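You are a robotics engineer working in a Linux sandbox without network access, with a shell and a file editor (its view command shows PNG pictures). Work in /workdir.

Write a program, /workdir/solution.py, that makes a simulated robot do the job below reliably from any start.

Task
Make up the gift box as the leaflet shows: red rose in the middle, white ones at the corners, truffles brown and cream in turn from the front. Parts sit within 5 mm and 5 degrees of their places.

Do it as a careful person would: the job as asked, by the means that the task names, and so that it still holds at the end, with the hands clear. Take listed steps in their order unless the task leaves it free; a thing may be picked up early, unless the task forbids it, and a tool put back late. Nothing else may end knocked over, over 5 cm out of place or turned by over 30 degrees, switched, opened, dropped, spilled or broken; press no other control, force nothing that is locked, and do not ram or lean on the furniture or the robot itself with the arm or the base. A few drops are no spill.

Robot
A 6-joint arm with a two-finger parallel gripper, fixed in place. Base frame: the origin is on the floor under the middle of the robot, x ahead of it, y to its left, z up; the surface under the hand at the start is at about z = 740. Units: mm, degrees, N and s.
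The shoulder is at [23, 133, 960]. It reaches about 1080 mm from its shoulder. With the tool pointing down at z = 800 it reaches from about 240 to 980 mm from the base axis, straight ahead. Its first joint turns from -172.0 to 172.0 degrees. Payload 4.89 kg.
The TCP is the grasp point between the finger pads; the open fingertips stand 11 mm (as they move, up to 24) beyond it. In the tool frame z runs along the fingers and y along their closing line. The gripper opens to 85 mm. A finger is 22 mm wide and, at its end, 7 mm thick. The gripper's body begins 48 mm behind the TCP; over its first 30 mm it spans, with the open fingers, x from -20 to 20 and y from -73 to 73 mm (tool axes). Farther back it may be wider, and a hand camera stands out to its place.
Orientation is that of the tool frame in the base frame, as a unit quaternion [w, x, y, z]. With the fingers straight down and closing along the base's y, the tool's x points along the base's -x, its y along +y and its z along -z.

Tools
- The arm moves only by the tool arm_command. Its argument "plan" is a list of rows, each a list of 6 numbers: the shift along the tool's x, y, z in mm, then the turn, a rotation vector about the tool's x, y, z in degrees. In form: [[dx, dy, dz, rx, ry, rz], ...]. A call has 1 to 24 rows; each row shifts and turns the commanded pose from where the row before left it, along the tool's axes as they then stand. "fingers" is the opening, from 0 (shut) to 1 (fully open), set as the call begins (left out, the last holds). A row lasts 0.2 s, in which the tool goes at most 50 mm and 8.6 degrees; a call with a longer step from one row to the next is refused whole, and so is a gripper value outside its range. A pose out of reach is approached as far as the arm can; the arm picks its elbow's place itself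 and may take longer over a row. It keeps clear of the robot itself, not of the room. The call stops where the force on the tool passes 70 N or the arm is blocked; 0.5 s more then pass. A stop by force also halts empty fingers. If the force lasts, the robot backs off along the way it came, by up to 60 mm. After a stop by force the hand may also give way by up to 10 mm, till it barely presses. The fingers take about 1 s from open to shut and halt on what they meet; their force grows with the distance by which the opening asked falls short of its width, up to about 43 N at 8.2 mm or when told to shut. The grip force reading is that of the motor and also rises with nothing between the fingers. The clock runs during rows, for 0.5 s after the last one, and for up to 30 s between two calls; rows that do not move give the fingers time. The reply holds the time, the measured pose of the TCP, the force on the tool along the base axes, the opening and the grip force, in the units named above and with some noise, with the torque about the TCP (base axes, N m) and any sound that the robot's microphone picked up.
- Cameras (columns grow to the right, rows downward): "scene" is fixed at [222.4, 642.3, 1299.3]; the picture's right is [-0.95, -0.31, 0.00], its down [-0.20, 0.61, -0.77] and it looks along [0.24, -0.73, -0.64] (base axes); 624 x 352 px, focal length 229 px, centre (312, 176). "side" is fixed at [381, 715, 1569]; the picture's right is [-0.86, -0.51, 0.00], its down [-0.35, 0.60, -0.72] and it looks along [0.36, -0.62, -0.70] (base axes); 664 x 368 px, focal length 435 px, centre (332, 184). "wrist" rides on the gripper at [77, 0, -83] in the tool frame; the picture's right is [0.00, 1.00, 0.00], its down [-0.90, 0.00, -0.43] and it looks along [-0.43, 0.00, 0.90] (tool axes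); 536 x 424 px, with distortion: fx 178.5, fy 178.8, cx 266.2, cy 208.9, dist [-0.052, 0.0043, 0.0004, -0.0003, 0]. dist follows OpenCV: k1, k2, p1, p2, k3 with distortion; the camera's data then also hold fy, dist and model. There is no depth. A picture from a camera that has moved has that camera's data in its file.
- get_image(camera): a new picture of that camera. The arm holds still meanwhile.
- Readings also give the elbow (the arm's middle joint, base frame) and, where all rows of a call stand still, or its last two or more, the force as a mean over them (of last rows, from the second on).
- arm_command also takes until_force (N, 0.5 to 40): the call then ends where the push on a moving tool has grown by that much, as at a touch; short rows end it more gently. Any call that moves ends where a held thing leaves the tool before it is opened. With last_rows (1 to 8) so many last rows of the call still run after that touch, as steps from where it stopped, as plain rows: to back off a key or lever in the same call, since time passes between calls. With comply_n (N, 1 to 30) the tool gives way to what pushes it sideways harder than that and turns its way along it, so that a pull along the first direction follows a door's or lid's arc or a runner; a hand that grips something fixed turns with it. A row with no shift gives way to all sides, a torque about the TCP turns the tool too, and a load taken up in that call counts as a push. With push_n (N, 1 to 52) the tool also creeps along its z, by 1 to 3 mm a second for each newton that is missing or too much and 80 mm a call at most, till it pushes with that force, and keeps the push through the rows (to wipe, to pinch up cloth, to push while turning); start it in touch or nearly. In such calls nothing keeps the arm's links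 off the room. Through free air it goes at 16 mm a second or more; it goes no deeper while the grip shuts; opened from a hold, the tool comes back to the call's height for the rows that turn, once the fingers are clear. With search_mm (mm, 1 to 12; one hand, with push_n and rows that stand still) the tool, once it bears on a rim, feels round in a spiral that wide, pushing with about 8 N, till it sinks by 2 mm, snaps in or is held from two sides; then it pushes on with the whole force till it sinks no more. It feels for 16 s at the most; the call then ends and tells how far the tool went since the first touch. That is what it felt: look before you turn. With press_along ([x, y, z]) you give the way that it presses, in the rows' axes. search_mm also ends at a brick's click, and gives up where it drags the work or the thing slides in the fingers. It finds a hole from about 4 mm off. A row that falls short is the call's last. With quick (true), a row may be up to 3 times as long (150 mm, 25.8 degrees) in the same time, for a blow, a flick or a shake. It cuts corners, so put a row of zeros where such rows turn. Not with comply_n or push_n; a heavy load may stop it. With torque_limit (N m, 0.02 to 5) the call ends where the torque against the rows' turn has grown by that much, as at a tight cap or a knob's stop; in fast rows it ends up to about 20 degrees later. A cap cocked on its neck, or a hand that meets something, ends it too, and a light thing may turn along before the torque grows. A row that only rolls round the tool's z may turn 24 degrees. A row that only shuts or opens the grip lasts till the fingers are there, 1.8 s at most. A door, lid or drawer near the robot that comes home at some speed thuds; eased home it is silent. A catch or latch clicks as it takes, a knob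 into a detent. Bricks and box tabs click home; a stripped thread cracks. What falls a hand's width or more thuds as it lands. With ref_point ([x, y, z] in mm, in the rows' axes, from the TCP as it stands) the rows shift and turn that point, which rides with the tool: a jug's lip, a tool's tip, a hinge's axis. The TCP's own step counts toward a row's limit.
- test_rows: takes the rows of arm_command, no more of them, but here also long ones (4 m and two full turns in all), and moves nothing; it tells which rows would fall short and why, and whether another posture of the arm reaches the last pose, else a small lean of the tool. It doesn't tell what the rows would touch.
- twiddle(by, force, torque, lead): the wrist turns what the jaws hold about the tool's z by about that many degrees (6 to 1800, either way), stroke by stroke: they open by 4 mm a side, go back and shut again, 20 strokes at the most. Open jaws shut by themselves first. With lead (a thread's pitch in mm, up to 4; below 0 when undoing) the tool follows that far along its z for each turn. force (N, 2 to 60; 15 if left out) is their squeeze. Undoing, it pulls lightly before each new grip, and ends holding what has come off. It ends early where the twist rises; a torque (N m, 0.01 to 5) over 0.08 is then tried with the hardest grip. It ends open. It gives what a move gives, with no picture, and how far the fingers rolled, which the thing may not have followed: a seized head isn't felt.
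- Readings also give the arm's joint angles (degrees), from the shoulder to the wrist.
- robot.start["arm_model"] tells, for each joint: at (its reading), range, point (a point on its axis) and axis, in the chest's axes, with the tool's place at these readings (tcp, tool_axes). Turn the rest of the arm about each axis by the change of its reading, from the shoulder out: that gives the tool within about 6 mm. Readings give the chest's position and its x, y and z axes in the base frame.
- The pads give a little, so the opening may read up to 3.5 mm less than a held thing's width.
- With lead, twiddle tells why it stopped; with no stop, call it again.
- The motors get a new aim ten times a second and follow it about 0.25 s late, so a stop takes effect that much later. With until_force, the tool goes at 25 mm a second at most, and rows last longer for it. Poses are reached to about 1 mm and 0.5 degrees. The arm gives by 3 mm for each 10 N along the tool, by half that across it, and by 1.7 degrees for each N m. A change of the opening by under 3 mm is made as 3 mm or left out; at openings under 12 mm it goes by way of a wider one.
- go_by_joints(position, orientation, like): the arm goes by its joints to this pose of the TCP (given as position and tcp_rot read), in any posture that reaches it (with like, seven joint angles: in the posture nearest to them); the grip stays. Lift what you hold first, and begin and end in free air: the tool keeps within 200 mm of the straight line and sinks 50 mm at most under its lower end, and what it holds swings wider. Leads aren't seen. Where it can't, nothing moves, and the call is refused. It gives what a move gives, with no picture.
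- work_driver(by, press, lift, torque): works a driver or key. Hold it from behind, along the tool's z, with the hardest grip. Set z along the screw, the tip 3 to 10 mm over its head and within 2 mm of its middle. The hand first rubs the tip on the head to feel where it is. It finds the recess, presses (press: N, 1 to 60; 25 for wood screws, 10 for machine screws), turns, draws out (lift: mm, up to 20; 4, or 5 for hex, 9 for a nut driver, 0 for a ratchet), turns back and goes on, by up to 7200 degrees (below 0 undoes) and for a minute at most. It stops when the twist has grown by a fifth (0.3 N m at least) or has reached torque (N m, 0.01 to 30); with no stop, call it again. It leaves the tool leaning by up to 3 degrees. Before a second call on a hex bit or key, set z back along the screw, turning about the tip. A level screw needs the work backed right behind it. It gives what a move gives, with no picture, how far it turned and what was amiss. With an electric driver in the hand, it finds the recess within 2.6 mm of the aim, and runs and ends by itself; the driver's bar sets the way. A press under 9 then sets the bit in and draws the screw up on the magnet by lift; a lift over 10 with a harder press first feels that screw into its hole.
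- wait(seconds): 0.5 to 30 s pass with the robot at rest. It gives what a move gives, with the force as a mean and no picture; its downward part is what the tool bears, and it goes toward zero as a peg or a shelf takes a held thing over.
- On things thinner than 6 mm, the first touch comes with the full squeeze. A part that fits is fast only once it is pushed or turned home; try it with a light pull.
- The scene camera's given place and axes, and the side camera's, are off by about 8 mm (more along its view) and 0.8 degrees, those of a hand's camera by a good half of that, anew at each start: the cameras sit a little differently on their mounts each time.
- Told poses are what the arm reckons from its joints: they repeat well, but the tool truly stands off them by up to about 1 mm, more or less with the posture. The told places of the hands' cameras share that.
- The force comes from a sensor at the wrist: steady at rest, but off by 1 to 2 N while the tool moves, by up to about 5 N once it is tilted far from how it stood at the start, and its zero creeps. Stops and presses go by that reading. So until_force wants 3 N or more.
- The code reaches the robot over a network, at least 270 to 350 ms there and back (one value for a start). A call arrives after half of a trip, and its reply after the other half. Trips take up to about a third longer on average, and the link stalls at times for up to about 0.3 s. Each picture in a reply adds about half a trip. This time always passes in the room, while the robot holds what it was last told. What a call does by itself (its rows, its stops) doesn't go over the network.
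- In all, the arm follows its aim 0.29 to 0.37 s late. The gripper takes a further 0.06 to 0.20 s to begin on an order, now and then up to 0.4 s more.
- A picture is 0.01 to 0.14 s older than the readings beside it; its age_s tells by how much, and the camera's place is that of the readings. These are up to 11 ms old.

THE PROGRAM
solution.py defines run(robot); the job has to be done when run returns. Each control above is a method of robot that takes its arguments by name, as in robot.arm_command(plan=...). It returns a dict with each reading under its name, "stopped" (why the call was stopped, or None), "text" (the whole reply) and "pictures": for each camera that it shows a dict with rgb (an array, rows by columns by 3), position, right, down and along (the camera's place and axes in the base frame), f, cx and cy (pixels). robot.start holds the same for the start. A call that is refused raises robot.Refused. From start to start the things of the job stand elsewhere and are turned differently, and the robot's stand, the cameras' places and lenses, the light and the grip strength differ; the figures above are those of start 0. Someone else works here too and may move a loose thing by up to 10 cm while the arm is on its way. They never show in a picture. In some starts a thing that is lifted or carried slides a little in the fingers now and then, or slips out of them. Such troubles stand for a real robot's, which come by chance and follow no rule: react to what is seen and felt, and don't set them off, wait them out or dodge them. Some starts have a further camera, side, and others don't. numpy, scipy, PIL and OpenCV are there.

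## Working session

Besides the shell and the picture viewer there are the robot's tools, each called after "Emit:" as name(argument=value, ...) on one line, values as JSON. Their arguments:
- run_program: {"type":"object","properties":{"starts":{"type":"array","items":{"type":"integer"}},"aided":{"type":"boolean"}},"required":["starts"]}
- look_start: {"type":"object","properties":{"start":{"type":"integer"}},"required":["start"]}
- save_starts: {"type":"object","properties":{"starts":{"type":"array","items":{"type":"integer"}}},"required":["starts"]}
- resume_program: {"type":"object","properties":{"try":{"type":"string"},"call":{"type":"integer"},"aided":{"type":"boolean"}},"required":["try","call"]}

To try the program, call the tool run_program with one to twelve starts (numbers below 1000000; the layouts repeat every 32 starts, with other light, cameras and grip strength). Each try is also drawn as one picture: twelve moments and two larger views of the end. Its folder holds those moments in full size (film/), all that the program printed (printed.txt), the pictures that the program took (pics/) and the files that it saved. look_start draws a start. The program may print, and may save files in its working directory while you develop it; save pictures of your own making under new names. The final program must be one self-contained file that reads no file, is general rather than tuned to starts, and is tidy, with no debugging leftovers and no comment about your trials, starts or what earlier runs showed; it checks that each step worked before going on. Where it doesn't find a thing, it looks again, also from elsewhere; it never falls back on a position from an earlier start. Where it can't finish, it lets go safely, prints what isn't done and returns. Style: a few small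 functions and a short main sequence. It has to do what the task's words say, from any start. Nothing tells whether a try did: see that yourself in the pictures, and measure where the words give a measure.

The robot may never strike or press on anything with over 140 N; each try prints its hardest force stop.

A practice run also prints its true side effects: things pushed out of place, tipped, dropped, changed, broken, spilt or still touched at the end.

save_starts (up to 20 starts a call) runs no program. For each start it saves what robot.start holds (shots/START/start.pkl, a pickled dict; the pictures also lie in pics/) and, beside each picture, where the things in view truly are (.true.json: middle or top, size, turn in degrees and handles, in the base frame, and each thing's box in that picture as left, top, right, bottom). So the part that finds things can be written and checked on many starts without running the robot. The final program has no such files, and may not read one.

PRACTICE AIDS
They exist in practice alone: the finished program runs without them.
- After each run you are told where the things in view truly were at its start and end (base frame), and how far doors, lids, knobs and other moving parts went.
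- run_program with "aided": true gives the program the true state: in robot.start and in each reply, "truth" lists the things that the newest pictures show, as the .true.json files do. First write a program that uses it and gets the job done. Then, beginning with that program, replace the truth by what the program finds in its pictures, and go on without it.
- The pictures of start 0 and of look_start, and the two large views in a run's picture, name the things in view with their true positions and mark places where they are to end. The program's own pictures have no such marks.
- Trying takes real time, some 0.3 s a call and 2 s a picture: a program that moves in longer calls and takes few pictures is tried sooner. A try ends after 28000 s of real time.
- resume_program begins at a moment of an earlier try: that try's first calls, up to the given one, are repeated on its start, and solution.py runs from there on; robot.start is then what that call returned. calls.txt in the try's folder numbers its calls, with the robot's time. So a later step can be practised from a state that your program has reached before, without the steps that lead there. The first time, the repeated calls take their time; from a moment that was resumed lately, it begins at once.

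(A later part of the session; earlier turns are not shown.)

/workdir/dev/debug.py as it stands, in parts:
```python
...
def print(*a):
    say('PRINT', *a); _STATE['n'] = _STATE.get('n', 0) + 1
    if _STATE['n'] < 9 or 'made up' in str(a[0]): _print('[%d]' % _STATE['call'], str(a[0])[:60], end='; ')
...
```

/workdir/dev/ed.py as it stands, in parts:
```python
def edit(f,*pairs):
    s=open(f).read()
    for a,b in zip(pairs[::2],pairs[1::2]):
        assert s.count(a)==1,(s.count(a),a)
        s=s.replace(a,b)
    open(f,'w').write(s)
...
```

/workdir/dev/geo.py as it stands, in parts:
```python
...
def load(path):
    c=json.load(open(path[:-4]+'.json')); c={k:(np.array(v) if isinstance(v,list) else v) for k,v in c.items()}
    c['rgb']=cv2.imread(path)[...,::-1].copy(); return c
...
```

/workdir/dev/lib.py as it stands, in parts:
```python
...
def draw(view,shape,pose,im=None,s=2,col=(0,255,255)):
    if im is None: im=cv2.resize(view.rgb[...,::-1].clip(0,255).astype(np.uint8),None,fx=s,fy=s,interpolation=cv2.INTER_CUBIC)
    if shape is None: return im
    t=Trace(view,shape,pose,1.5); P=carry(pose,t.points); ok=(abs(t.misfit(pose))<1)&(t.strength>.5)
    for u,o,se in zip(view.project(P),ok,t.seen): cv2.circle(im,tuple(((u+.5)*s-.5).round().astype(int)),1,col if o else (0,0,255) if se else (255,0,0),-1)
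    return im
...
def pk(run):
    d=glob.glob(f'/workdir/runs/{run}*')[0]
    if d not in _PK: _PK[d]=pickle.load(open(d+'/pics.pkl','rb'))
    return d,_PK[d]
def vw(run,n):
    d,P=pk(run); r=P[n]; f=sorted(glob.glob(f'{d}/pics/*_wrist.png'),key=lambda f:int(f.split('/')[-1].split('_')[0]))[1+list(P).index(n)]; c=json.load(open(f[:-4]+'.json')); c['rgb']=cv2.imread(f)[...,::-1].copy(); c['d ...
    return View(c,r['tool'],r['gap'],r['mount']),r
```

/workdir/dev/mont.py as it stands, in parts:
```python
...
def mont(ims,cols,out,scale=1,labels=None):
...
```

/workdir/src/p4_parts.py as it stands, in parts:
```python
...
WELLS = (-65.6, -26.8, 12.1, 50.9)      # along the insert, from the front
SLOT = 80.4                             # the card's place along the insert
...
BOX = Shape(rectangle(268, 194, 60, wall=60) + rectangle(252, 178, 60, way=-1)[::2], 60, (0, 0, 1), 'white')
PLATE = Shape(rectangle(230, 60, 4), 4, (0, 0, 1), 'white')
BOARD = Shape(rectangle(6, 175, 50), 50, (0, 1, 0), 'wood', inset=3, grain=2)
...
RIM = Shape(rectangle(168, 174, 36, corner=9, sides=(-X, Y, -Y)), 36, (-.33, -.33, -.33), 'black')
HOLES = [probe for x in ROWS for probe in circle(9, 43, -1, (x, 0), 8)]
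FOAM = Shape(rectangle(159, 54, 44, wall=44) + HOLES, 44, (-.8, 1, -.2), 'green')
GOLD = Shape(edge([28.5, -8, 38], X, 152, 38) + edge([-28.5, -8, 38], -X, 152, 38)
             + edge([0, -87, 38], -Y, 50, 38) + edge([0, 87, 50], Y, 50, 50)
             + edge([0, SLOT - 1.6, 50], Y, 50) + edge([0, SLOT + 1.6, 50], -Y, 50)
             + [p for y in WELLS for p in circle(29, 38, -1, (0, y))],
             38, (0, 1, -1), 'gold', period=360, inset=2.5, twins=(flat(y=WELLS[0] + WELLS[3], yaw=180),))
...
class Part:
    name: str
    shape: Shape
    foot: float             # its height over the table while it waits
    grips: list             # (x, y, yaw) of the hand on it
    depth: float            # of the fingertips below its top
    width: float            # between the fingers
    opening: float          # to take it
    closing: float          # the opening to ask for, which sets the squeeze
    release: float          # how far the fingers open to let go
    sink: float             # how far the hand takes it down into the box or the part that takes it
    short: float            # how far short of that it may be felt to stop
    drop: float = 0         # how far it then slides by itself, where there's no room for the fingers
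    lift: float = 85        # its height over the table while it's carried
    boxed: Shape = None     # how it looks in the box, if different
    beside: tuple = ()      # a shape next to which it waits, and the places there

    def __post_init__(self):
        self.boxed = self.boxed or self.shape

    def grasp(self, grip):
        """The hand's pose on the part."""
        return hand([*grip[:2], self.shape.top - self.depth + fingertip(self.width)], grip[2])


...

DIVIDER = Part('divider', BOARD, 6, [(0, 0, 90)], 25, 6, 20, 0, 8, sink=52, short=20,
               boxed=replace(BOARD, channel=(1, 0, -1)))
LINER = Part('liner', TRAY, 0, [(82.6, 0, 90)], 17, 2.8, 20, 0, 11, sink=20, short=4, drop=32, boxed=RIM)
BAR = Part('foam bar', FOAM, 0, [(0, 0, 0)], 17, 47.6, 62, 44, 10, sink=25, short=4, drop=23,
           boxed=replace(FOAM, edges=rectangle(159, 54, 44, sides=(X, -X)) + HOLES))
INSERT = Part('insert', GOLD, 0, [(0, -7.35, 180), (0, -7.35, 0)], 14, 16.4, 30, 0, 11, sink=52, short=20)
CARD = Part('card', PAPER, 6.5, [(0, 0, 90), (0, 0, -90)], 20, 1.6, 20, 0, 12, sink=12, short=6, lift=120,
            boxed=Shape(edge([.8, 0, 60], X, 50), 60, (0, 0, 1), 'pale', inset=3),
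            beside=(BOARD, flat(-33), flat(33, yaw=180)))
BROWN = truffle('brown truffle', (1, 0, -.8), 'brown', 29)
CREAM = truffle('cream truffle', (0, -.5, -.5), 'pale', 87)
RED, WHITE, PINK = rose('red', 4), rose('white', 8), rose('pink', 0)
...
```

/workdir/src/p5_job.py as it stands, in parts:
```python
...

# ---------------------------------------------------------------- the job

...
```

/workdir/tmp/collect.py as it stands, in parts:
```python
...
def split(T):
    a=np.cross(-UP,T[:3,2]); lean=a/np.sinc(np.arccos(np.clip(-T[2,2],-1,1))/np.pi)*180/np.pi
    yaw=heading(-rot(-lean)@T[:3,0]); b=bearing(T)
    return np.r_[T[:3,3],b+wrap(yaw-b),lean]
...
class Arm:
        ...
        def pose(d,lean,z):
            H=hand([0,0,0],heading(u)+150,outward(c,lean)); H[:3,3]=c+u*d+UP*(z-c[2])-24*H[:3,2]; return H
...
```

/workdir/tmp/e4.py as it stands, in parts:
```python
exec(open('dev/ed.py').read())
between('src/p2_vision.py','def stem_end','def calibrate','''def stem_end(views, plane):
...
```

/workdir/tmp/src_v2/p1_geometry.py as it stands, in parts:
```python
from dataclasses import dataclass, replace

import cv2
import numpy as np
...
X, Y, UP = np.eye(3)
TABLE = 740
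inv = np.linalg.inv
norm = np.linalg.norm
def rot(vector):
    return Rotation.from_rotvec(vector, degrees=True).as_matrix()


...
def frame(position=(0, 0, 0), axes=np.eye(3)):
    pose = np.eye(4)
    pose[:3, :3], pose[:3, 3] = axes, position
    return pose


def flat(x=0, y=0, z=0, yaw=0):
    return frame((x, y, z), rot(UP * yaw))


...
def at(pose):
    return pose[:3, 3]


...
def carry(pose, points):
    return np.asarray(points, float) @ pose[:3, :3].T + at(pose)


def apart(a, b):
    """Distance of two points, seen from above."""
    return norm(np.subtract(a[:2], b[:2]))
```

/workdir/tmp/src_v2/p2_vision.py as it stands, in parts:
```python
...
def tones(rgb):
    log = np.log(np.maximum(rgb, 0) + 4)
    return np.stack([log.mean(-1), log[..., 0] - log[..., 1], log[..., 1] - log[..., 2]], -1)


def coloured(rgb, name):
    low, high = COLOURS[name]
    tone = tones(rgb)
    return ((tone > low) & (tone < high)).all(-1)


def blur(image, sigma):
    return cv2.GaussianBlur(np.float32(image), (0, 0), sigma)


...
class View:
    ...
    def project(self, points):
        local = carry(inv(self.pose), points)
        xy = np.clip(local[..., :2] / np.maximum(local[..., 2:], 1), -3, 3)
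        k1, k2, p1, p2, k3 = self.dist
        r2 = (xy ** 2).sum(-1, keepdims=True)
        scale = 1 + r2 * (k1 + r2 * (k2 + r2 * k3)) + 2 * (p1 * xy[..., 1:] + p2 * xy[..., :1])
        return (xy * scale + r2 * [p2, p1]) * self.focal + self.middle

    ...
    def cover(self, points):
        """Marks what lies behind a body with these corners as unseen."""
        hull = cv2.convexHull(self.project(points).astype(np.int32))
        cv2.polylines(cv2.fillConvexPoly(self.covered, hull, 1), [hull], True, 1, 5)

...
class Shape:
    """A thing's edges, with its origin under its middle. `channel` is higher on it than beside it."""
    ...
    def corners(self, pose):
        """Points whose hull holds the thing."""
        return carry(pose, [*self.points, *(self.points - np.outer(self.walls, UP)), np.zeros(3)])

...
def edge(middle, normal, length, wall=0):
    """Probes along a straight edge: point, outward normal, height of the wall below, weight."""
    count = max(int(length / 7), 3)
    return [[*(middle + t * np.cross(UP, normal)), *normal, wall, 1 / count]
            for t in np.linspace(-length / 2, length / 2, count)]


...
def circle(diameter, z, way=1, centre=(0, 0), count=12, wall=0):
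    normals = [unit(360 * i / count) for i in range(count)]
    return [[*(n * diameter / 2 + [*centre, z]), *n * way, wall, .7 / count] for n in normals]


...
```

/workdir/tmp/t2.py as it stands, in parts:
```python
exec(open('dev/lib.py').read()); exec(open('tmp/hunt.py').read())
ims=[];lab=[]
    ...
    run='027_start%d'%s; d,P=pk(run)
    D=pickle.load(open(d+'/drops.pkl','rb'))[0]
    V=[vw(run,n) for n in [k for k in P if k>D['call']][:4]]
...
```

```bash
cd /workdir && git init -q 2>/dev/null; mv src/p5_job.py src/p7_job.py; mv src/p4_parts.py src/p5_parts.py; mv src/p3_arm.py src/p4_arm.py; rm -rf .git
python3 - <<'E'
s=open('/workdir/src/p7_job.py').read(); i=s.index('# ---------------------------------------------------------------- the job')
open('/workdir/src/p6_bench.py','w').write(s[:i]); open('/workdir/src/p7_job.py','w').write(s[i:])
E
cat > src/p3_fallen.py <<'E'
# ---------------------------------------------------------------- finding a part that has fallen

def region(view, colour):
    """How surely each pixel has a colour. Wood and gold are told by being yellower than the table."""
    if colour not in ('wood', 'gold'):
        return coloured(view.rgb, colour)
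    tone = tones(blur(view.rgb, .7))
    table = np.median(tone[(tone[..., 1] > .1) & (tone[..., 2] > .17)], axis=0)
    yellow = (tone - table) @ [0, -1, .5] / (.04 if colour == 'wood' else .08)
    return np.clip(yellow - .3, 0, 1) * (tone[..., 2] > .55 * table[2])


def behind_box(box, eye, points):
    """Which points the box's walls hide from the eye."""
    eye, points = carry(inv(box), eye), carry(inv(box), points)
    at_rim = points + (eye - points) * (60 - points[..., 2:]) / (eye[2] - points[..., 2:])
    inside = [(abs(p[..., :2]) < [130, 93]).all(-1) for p in (points, at_rim)]
    return (points[..., 2] < 55) & (inside[0] != inside[1])


def evolve(score, poses, rng, count, scale, spin):
    """Improves the best poses side by side by ever smaller random changes, till one is left."""
    for scale, count in zip(np.geomspace(scale, .4, 20), np.geomspace(count, 1.5, 20).astype(int)):
        tries = np.repeat(poses[np.argsort(-score(poses, scale))[:count]], 1200 // count, axis=0)
        change = rng.normal(0, scale, (len(tries), 6)) * (rng.random((len(tries), 6)) < .5)
        change[::1200 // count] = 0
        tries[:, :3, 3] += (tries[:, :3, :3] @ change[:, :3, None])[..., 0]
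        tries[:, :3, :3] = tries[:, :3, :3] @ rot(change[:, 3:] * spin)
        poses = tries.reshape(count, -1, 4, 4)[range(count), score(tries, scale).reshape(count, -1).argmax(1)]
    return poses[0]


class Block:
    """A part as a plain block with holes in its top. Its origin is in its middle, its x along its length."""

    def __init__(self, size, yaw=0, holes=(), hollow=False):
        self.size, self.hollow = np.array(size, float), hollow
        self.middle = flat(z=size[2] / 2, yaw=yaw)      # on the part
        self.corners = np.array(list(product((-.5, .5), repeat=3))) * size
        self.inner = np.array(list(product(*[np.linspace(3 - s / 2, s / 2 - 3, s // 40 + 2) for s in size])))
        probes = [[carry(inv(self.middle), p[:3]), UP, 0 * UP, 3 * rot(-yaw * UP) @ p[3:6]] for p in holes]
        for m, n in combinations([X, Y, UP, -X, -Y, -UP], 2):
            along = np.cross(m, n) * size
            for t in np.arange(7 - norm(along) / 2, norm(along) / 2 - 3, 14) / max(norm(along), 1):
                probes.append([(m + n) * size / 2 + t * along, m, n, 1.8 * (m + n)])
        self.probes = np.array(probes).transpose(1, 0, 2)   # points on edges, the two faces there, the way out

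    def match(self, view, image, box, poses, scale):
        """How well the block's colour and outline fit one picture, at each pose."""
        points, m, n, out = self.probes
        axes, middles = poses[:, :3, :3], poses[:, None, :3, 3]

        def read(local):
            places = local @ axes.transpose(0, 2, 1) + middles
            values = cv2.remap(image, np.float32(view.project(places)), None, cv2.INTER_LINEAR)
            return np.where(behind_box(box, at(view.pose), places)[..., None], np.nan, values)

        rays = (at(view.pose) - middles) @ axes - points
        outline = ((rays * m).sum(-1) > 0) != ((rays * n).sum(-1) > 0)
        on, off = read(points - out), read(points + out * max(scale / 3, 1))
        contrast = np.tanh(norm((on - off) * [4, 8, 8, 1], axis=-1)) * (.2 + on[..., 3]) * (1 - .5 * off[..., 3])
        edges = (np.nan_to_num(contrast, nan=.3) * outline).sum(1) / np.maximum(outline.sum(1), len(points) / 2)
        return edges + .7 * np.nan_to_num(read(self.inner)[..., 3], nan=.4).mean(1)

    def find(self, views, colour, box, spot):
        """Its pose near a spot, however it lies, and how well that fits the pictures."""
        images = [np.float32(np.dstack([tones(v.rgb), blur(np.where(v.covered, .3, region(v, colour)), 1)]))
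                  for v in views]

        def score(poses, scale):
            lowest = (poses[:, 2, :3] @ self.corners.T).min(1)
            poses[:, 2, 3] = np.maximum(poses[:, 2, 3], TABLE - lowest)
            return np.mean([self.match(view, image, box, poses, scale) for view, image in zip(views, images)], 0)

        rng, spin = np.random.default_rng(0), 120 / np.hypot(np.roll(self.size, 1), np.roll(self.size, 2))
        poses = np.array([flat(*rng.normal(spot[:2], 35), TABLE + rng.uniform(0, 90), rng.uniform(0, 360))
                          @ frame(axes=rot(rng.normal(0, 12, 3)) @ rot(X * rng.uniform(-100, 100) * (i % 2)))
                          for i in range(8000)])
        rough = evolve(score, poses, rng, 150, 12, spin)
        rolled = [rough @ frame(axes=rot(UP * yaw) @ rot(X * roll)) for yaw in (0, 180) for roll in range(0, 360, 10)]
        best = evolve(score, np.array(rolled), rng, 72, 5, spin)
        return best, score(best[None], 0)[0]


E
cat > tmp/e.py <<'E'
exec(open('dev/ed.py').read())
edit('src/p1_geometry.py',"from dataclasses import dataclass, replace\n","from dataclasses import dataclass, replace\nfrom itertools import combinations, product\n")
edit('src/p5_parts.py',"    beside: tuple = ()      # a shape next to which it waits, and the places there\n",
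"    beside: tuple = ()      # a shape next to which it waits, and the places there\n    block: Block = None     # its bulk, to find and lift it after a fall\n",
"               boxed=replace(BOARD, channel=(1, 0, -1)))","               boxed=replace(BOARD, channel=(1, 0, -1)), block=Block((175, 6, 50), 90))",
"drop=32, boxed=RIM)","drop=32,\n             boxed=RIM, block=Block((168, 174, 36), hollow=True))",
"sides=(X, -X)) + HOLES))","sides=(X, -X)) + HOLES), block=Block((159, 54, 44), 0, HOLES))",
"sink=52, short=20)\nCARD","sink=52, short=20,\n              block=Block((174, 57, 38), 90, CUPS))\nCARD",
"GOLD = Shape(","CUPS = [probe for y in WELLS for probe in circle(29, 38, -1, (0, y))]\nGOLD = Shape(",
"""edge([0, SLOT + 1.6, 50], -Y, 50)
             + [p for y in WELLS for p in circle(29, 38, -1, (0, y))],""","edge([0, SLOT + 1.6, 50], -Y, 50) + CUPS,")
E
python3 tmp/e.py; cat > tmp/t.py <<'E'
exec(open('dev/lib.py').read())
SH=[BOX, PLATE] + [p.shape for p in (DIVIDER, LINER, BAR, INSERT, CARD, BROWN, CREAM, RED, WHITE, PINK)]
PARTS={p.name:p for p in (DIVIDER, LINER, BAR, INSERT, CARD, BROWN, CREAM, RED, WHITE, PINK)}
HAND = [[12, y, 26] for y in (-16, 16)] + [[22, y, -45] for y in (-75, 75)]
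for a in sys.argv[2:]: exec(a)
def wire(view, pose, C, im, s=1):
    uv = ((view.project(carry(pose, C)) + .5) * s - .5)
    for i in range(8):
        for b in (1, 2, 4):
            if not i & b: cv2.line(im, tuple((uv[i] * 8).astype(int)), tuple((uv[i | b] * 8).astype(int)), (0, 0, 255) if i & 1 else (255, 255, 0), 1, cv2.LINE_AA, 3)
    return im
ims=[];lab=[]
for d in sorted(glob.glob('runs/023*')+glob.glob('runs/027*')):
    run=d[5:]; d,P=pk(run); s=run[-2:]
    for D in pickle.load(open(d+'/drops.pkl','rb')):
        if 'rose' in D['name'] or D['name'][0] not in sys.argv[1]: continue
        part=PARTS[D['name']]; ns=[k for k in P if k>D['call']][:4]; V=[vw(run,n) for n in ns]; r=V[0][1]; V=[v for v,_ in V]
        for v in V:
            v.cover(carry(v.tool,HAND))
            for i,p,q in D['loose']:
                if SH[i] is part.shape and q>.7 and part is BAR: v.cover(part.shape.corners(p))
            for nme,p in r['built']:
                if nme==part.name: v.cover(part.shape.corners(r['box']@p))
        t0=time.time(); pose,sc=part.block.find(V,part.shape.colour,r['box'],D['spot']); c=carry(pose,UP*(6 if part is INSERT else 0))
        t=min([t for t in r['truth'] if D['name'].split()[-1] in t['name']],key=lambda t:apart(t['centre'],c))
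        ti=np.degrees(np.arccos(pose[2,2])); tt=t['tilt']
        if part is not INSERT: ti,tt=min(ti,180-ti),min(tt,180-tt)
        bad=norm(c-t['centre'])>4.5 or abs(ti-tt)>4
        print('%s%s %s%.2f'%(part.name[0],s,'BAD e%.0f t%.0f/%d '%(norm(c-t['centre']),ti,tt) if bad else '',sc),end='; ')
        v=V[0]; u=v.project(np.array(t['centre'])).astype(int); im=np.pad(wire(v,pose,part.block.corners,draw(v,None,None,s=1)),((130,130),(130,130),(0,0)))[u[1]+30:u[1]+230,u[0]+30:u[0]+230]
        if bad: ims.append(im); lab.append('%s:%d'%(s,ns[0]))
print('%.1fs'%(time.time()-t0))
if ims: mont(ims,8,'tmp/a%s.png'%sys.argv[1],1,lab)
E
python3 tmp/t.py i > tmp/o1 &  python3 tmp/t.py dlf; wait; cat tmp/o1
```

```text
f44 1.34; f48 1.45; f49 1.52; f50 1.38; f52 1.58; f54 1.38; f55 1.39; d57 BAD e8 t13/0 1.13; f57 1.56; l57 BAD e5 t0/0 0.88; d58 BAD e2 t46/51 1.38; f58 1.58; l58 BAD e5 t3/0 1.49; d59 BAD e5 t12/0 1.11; f59 1.70; l59 1.43; d62 0.81; f62 1.65; l62 1.35; d63 1.59; f63 1.45; l63 1.39; d66 1.20; f66 1.67; l66 1.22; d72 BAD e3 t73/78 1.58; f72 1.54; 9.7s
i44 1.35; i48 1.33; i49 1.34; i50 1.33; i51 1.34; i52 1.42; i54 BAD e4 t14/18 1.35; i55 1.36; i57 1.28; i58 1.44; i58 1.28; i62 1.28; i63 1.46; i63 1.41; i66 BAD e5 t38/31 1.19; i72 1.41; i72 1.42; 12.9s
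```

```bash
cd /workdir && ls -la . src dev tmp | head -120 && wc -l src/* && cat build.sh
```

```text
.:
total 96
drwxr-xr-x  9 agent agent  4096 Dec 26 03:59 .
drwxr-xr-x 22 root  root   4096 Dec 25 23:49 ..
-rwxr-xr-x  1 agent agent   566 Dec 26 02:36 build.sh
drwxr-xr-x  2 agent agent  4096 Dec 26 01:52 dev
drwxr-xr-x  2 agent agent  4096 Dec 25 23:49 pics
drwxr-xr-x 64 agent agent  4096 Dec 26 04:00 runs
drwxr-xr-x 34 agent agent  4096 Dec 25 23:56 shots
-rw-r--r--  1 agent agent 53736 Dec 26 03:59 solution.py
drwxr-xr-x  2 agent agent  4096 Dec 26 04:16 src
drwxr-xr-x  3 agent agent  4096 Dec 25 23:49 start0
drwxr-xr-x  4 agent agent  4096 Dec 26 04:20 tmp

dev:
total 64
drwxr-xr-x 2 agent agent 4096 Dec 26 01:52 .
drwxr-xr-x 9 agent agent 4096 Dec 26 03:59 ..
-rw-r--r-- 1 agent agent 2024 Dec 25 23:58 base.py
-rw-r--r-- 1 agent agent 2695 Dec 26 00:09 base2.py
-rw-r--r-- 1 agent agent 2773 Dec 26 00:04 cal1.py
-rw-r--r-- 1 agent agent 5733 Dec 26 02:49 debug.py
-rw-r--r-- 1 agent agent  254 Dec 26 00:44 ds.py
-rw-r--r-- 1 agent agent  309 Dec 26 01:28 ed.py
-rw-r--r-- 1 agent agent 3035 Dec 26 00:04 geo.py
-rw-r--r-- 1 agent agent  233 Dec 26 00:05 h.py
-rw-r--r-- 1 agent agent  791 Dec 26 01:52 inhand.py
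-rw-r--r-- 1 agent agent 2062 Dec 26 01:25 lib.py
-rw-r--r-- 1 agent agent  833 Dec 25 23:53 mont.py
-rw-r--r-- 1 agent agent  759 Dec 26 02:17 show.py
-rw-r--r-- 1 agent agent  862 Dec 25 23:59 v.py

src:
total 72
drwxr-xr-x 2 agent agent  4096 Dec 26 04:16 .
drwxr-xr-x 9 agent agent  4096 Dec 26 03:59 ..
-rw-r--r-- 1 agent agent  1434 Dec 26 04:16 p1_geometry.py
-rw-r--r-- 1 agent agent 15487 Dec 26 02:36 p2_vision.py
-rw-r--r-- 1 agent agent  4999 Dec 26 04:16 p3_fallen.py
-rw-r--r-- 1 agent agent  7745 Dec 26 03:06 p4_arm.py
-rw-r--r-- 1 agent agent  5839 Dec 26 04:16 p5_parts.py
-rw-r--r-- 1 agent agent  7388 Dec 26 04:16 p6_bench.py
-rw-r--r-- 1 agent agent  8891 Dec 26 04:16 p7_job.py

tmp:
total 10292
drwxr-xr-x 4 agent agent    4096 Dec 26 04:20 .
drwxr-xr-x 9 agent agent    4096 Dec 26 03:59 ..
-rw-r--r-- 1 agent agent  413049 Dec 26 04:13 a.png
-rw-r--r-- 1 agent agent  400784 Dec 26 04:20 adlf.png
-rw-r--r-- 1 agent agent  139887 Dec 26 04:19 ai.png
-rw-r--r-- 1 agent agent 2367082 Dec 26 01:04 b.png
-rw-r--r-- 1 agent agent 3118201 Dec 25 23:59 c.png
-rw-r--r-- 1 agent agent    1504 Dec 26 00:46 col.py
-rw-r--r-- 1 agent agent    6070 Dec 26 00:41 collect.py
-rw-r--r-- 1 agent agent    1182 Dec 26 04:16 e.py
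-rw-r--r-- 1 agent agent    1646 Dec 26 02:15 e1.py
-rw-r--r-- 1 agent agent   11282 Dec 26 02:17 e2.py
-rw-r--r-- 1 agent agent     484 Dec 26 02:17 e3.py
-rw-r--r-- 1 agent agent    8490 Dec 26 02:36 e4.py
-rw-r--r-- 1 agent agent    1519 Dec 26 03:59 exp.py
-rw-r--r-- 1 agent agent    2083 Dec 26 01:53 exp1.py
-rw-r--r-- 1 agent agent    4504 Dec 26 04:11 hunt.py
-rw-r--r-- 1 agent agent 3852316 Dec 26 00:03 m.png
-rw-r--r-- 1 agent agent     176 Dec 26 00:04 m0.npy
-rw-r--r-- 1 agent agent    1418 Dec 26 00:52 mounts.pkl
-rw-r--r-- 1 agent agent     204 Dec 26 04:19 o1
-rw-r--r-- 1 agent agent    8761 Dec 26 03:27 p.txt
drwxr-xr-x 2 agent agent    4096 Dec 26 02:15 src_v1
drwxr-xr-x 2 agent agent    4096 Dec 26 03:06 src_v2
-rw-r--r-- 1 agent agent    2221 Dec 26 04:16 t.py
-rw-r--r-- 1 agent agent     385 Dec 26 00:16 t1.py
-rw-r--r-- 1 agent agent    1653 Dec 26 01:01 t10.py
-rw-r--r-- 1 agent agent    1076 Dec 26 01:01 t11.py
-rw-r--r-- 1 agent agent     953 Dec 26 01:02 t12.py
-rw-r--r-- 1 agent agent    1170 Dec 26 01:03 t13.py
-rw-r--r-- 1 agent agent     529 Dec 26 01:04 t14.py
-rw-r--r-- 1 agent agent     586 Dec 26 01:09 t15.py
-rw-r--r-- 1 agent agent     541 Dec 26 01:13 t16.py
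-rw-r--r-- 1 agent agent     603 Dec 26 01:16 t17.py
-rw-r--r-- 1 agent agent     338 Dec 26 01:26 t18.py
-rw-r--r-- 1 agent agent     639 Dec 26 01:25 t19.py
-rw-r--r-- 1 agent agent     903 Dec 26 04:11 t2.py
-rw-r--r-- 1 agent agent     826 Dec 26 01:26 t20.py
-rw-r--r-- 1 agent agent     404 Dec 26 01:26 t21.py
-rw-r--r-- 1 agent agent    1096 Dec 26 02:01 t22.py
-rw-r--r-- 1 agent agent     922 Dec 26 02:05 t23.py
-rw-r--r-- 1 agent agent     781 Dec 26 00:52 t3.py
-rw-r--r-- 1 agent agent    1082 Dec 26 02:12 t30.py
-rw-r--r-- 1 agent agent     585 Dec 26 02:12 t31.py
-rw-r--r-- 1 agent agent     890 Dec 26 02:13 t32.py
-rw-r--r-- 1 agent agent     871 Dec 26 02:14 t33.py
-rw-r--r-- 1 agent agent     759 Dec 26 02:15 t34.py
-rw-r--r-- 1 agent agent     742 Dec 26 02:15 t35.py
-rw-r--r-- 1 agent agent     706 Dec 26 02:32 t36.py
-rw-r--r-- 1 agent agent     530 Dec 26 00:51 t4.py
-rw-r--r-- 1 agent agent     762 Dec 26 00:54 t5.py
-rw-r--r-- 1 agent agent     803 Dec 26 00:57 t6.py
-rw-r--r-- 1 agent agent     677 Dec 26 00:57 t7.py
-rw-r--r-- 1 agent agent     750 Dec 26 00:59 t8.py
-rw-r--r-- 1 agent agent     898 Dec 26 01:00 t9.py
-rw-r--r-- 1 agent agent     423 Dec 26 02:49 x1.py
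   71 src/p1_geometry.py
  304 src/p2_vision.py
   84 src/p3_fallen.py
  173 src/p4_arm.py
  101 src/p5_parts.py
  155 src/p6_bench.py
  184 src/p7_job.py
 1072 total
#!/bin/bash
# build.sh final | build.sh [python statements]   (RES(run, call) resumes from a saved state)
cd /workdir; cat src/p[0-9]_*.py > solution.py
if [ "$1" != final ]; then cat dev/debug.py >> solution.py
python3 - "$@" <<'P'
import sys,glob,pickle,re
for a in sys.argv[1:]:
    m=re.match(r'RES\((\S+),(\d+)\)',a)
    if m:
        S=pickle.load(open(glob.glob(f'runs/{m[1]}*')[0]+'/states.pkl','rb')); a='_RESUME = %r'%S[int(m[2])]
    open('solution.py','a').write(a+'\n')
P
fi
python3 -c "import solution" && wc -l solution.py; rm -rf __pycache__ log.txt
```

```bash
cd /workdir && cat src/p1_geometry.py src/p4_arm.py
```

```text
from dataclasses import dataclass, replace
from itertools import combinations, product

import cv2
import numpy as np
from scipy import ndimage
from scipy.spatial.transform import Rotation

# ---------------------------------------------------------------- geometry (mm, degrees)

X, Y, UP = np.eye(3)
TABLE = 740
inv = np.linalg.inv
norm = np.linalg.norm


def rot(vector):
    return Rotation.from_rotvec(vector, degrees=True).as_matrix()


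def rotvec(matrix):
    return Rotation.from_matrix(matrix).as_rotvec(degrees=True)


def unit(angle):
    return np.array([np.cos(np.radians(angle)), np.sin(np.radians(angle)), 0])


def heading(vector):
    return np.degrees(np.arctan2(vector[1], vector[0]))


def wrap(angle, period=360):
    return (angle + period / 2) % period - period / 2


def frame(position=(0, 0, 0), axes=np.eye(3)):
    pose = np.eye(4)
    pose[:3, :3], pose[:3, 3] = axes, position
    return pose


def flat(x=0, y=0, z=0, yaw=0):
    return frame((x, y, z), rot(UP * yaw))


def nudge(six):
    return frame(six[:3], rot(six[3:]))


def shifted(pose, vector):
    return frame(at(pose) + vector, pose[:3, :3])


def at(pose):
    return pose[:3, 3]


def yaw_of(pose):
    return heading(pose[:3, 0])


def carry(pose, points):
    return np.asarray(points, float) @ pose[:3, :3].T + at(pose)


def apart(a, b):
    """Distance of two points, seen from above."""
    return norm(np.subtract(a[:2], b[:2]))


# ---------------------------------------------------------------- the arm

AXIS = np.array([60., 0, 960])      # the first joint, at the shoulder's height
CAMERA = np.array([77., 0, -82])    # in the tool frame
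CRUISE = TABLE + 225                # the TCP's height at which a load clears everything


class Trouble(Exception):
    """A step didn't go as it should."""


class Astray(Trouble):
    """A part is neither in the hand nor in its place, but somewhere near a spot."""

    def __init__(self, text, spot):
        super().__init__(text)
        self.spot = spot


def hand(position, yaw, lean=(0, 0, 0)):
    """A pose of the TCP with the fingers down, closing across yaw, and the camera behind them."""
    return frame(position, rot(lean) @ rot(UP * yaw) @ np.diag([-1., 1, -1]))


def posture(pose):
    """The first joint's angle at a pose, and the span from the shoulder to the forearm's end."""
    wrist = at(pose) - 242 * pose[:3, 2] - AXIS
    bearing = heading(wrist) - np.degrees(np.arcsin(134 / max(norm(wrist[:2]), 134)))
    side = unit(bearing + 90)
    link = np.cross(side, pose[:3, 2])
    return bearing, norm(wrist - 134 * side + 100 * link / norm(link))


def reachable(pose):
    """Within the arm's length, and short of the mast behind it."""
    bearing, span = posture(pose)
    return abs(bearing) < 110 and span < 808


def hard_way(pose):
    """The heading in which a pose lies out of reach: outward, or round towards the mast."""
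    bearing = posture(pose)[0]
    return heading(at(pose) - AXIS) + 90 * np.sign(bearing) * (abs(bearing) >= 110)


def leaned(pose):
    """The pose with the least lean that the arm needs to get there."""
    axis = -unit(hard_way(pose) + 90)
    poses = (frame(at(pose), rot(angle * axis) @ pose[:3, :3]) for angle in range(45))
    return next((p for p in poses if reachable(p)), pose)


def coordinates(pose):
    """Position, yaw and lean, with the yaw counted so that the last joint stays in its range."""
    axis = np.cross(-UP, pose[:3, 2])
    lean = np.degrees(axis / np.sinc(np.arccos(np.clip(-pose[2, 2], -1, 1)) / np.pi))
    bearing = posture(pose)[0]
    return np.r_[at(pose), bearing + wrap(heading(-rot(-lean) @ pose[:3, 0]) - bearing), lean]


def twist(pose):
    """About the last joint's angle at a pose."""
    return posture(pose)[0] - coordinates(pose)[3]


def clearance(pose, gap, points):
    """The least distance from the hand to things that stand up to these points."""
    x, y, z = carry(inv(pose), points).T
    up = fingertip(gap) - z
    half_width = np.minimum(gap / 2 + np.interp(up, [6, 8, 38, 60], [7, 12.5, 12.5, 40]), 75)
    half_depth = np.interp(-z, [30, 48, 78, 80], [11, 20, 20, 40])
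    to_fingers = np.maximum.reduce([abs(x) - half_depth, abs(y) - half_width, -up])
    to_camera = np.maximum(np.hypot(x - CAMERA[0], y) - 32, z - CAMERA[2] - 22)
    return np.minimum(to_fingers, to_camera).min()


class Arm:
    def __init__(self, robot):
        self.robot, self.mount = robot, np.eye(4)
        self.offsets = []       # of the TCP's place, as the camera's data give it, from its readings
        self.load = None        # the held part's pose in the hand
        self.read(robot.start)

    def read(self, reply):
        self.reading = frame(reply['position'], Rotation.from_quat(np.roll(reply['tcp_rot'], -1)).as_matrix())
        self.pose = shifted(self.reading, np.mean(self.offsets or [0], axis=0))
        self.gap, self.squeeze = reply['finger_gap'], reply['grasp_force']
        if self.load is not None and (self.gap < .8 or self.squeeze < 1):
            spot, self.load = at(self.pose @ self.load), None
            raise Astray('the part slipped out of the fingers', spot)
        return reply

    def move(self, *goals, step=42, **options):
        """Goes straight through the goals. Tells whether nothing stopped it."""
        marks, path = [coordinates(p) for p in (self.pose, *goals)], [self.pose]
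        for a, b in zip(marks, marks[1:]):
            turn = abs(b[3] - a[3]) + norm(b[4:] - a[4:])
            count = int(np.ceil(max(norm(b[:3] - a[:3]) / step, turn / 8)))
            path += [hand(q[:3], q[3], q[4:]) for q in np.linspace(a, b, count + 1)[1:]]
        rows = [np.r_[at(d), rotvec(d[:3, :3])].tolist() for d in (inv(a) @ b for a, b in zip(path, path[1:]))]
        for i in range(0, len(rows), 24):
            stopped = self.read(self.robot.arm_command(plan=rows[i:i + 24], **options))['stopped']
            if stopped:     # a part that only shifts in the fingers stops the call too
                return 'left the tool' in stopped and len(goals) == 1 and self.move(*goals, step=step, **options)
        return True

    def go(self, *goals, **options):
        """A move through free air, which has to arrive."""
        if not self.move(*goals, **options) or norm(at(self.pose) - at(goals[-1])) > 12:
            raise Trouble('the arm fell short of its goal')

    def travel(self, goal, cruise=CRUISE):
        """Up to a safe height, across and down to the goal. Long ways keep to the nearer end's radius."""
        distance = apart(at(self.pose), at(goal))
        if distance < 25 and abs(twist(goal) - twist(self.pose)) < 25:
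            return self.go(goal)
        way = [shifted(p, UP * max(cruise - p[2, 3], 0)) for p in (self.pose, goal)]
        near, far = sorted(way, key=lambda p: norm(at(p)[:2]))
        excess = norm(at(far)[:2]) - norm(at(near)[:2])
        if excess > 60 and distance > excess + 60:
            way.insert(1, shifted(far, -excess * unit(heading(at(far)))))
        self.go(*map(leaned, way), goal)

    def settle(self, goal):
        """Takes up what a move has left over."""
        for _ in range(3):
            error = inv(self.pose) @ goal
            if norm(at(error)[:2]) < .5 and norm(at(error)) < 1.5 and norm(rotvec(error[:3, :3])) < .3:
                return
            self.go(goal, step=10)

    def lower(self, goal, step=5, force=4):
        """Goes slowly until it touches something. Gives the height that is left."""
        self.move(goal, step=step, until_force=force)
        return self.pose[2, 3] - goal[2, 3]

    def enter(self, goal, depth):
        """Lines up over an opening that deep and goes in until it touches. Gives the height that is left."""
        entry = shifted(goal, UP * (depth + 5))
        if self.lower(entry, step=3) < 2:
            self.settle(entry)
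            self.lower(goal, step=np.clip(depth / 14, 1, 2.5))
        return self.pose[2, 3] - goal[2, 3]

    def rise(self, height, step=42):
        self.go(leaned(shifted(self.pose, UP * height)), step=step)

    def grip(self, gap):
        self.read(self.robot.arm_command(plan=[[0.] * 6], fingers=gap / 85))

    def release(self, by):
        self.load = None
        self.grip(min(self.gap + by, 85))
        self.rise(40, step=15)

    def look(self):
        picture = self.robot.get_image(camera='wrist')['pictures']['wrist']
        self.offsets.append(picture['position'] - carry(self.reading, CAMERA))
        self.pose = shifted(self.reading, self.offsets[-1])
        return View(picture, self.pose, self.gap, self.mount)

    def look_at(self, point, height, yaw=None, off=5, lean=0):
        """A picture from over a point, or from as near as the arm gets. The point lies off degrees ahead."""
        if yaw is None:
            yaw = heading(point) + np.clip(wrap(coordinates(self.pose)[3] - heading(point)), -160, 140)
        axes = hand(point, yaw, lean * unit(yaw))[:3, :3]
        pose = frame(point - axes @ (height * rot(-off * Y)[:, 2] + CAMERA), axes)
        while not reachable(pose):
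            pose = shifted(pose, -5 * unit(hard_way(pose)))
        self.travel(pose)
        return self.look()
```

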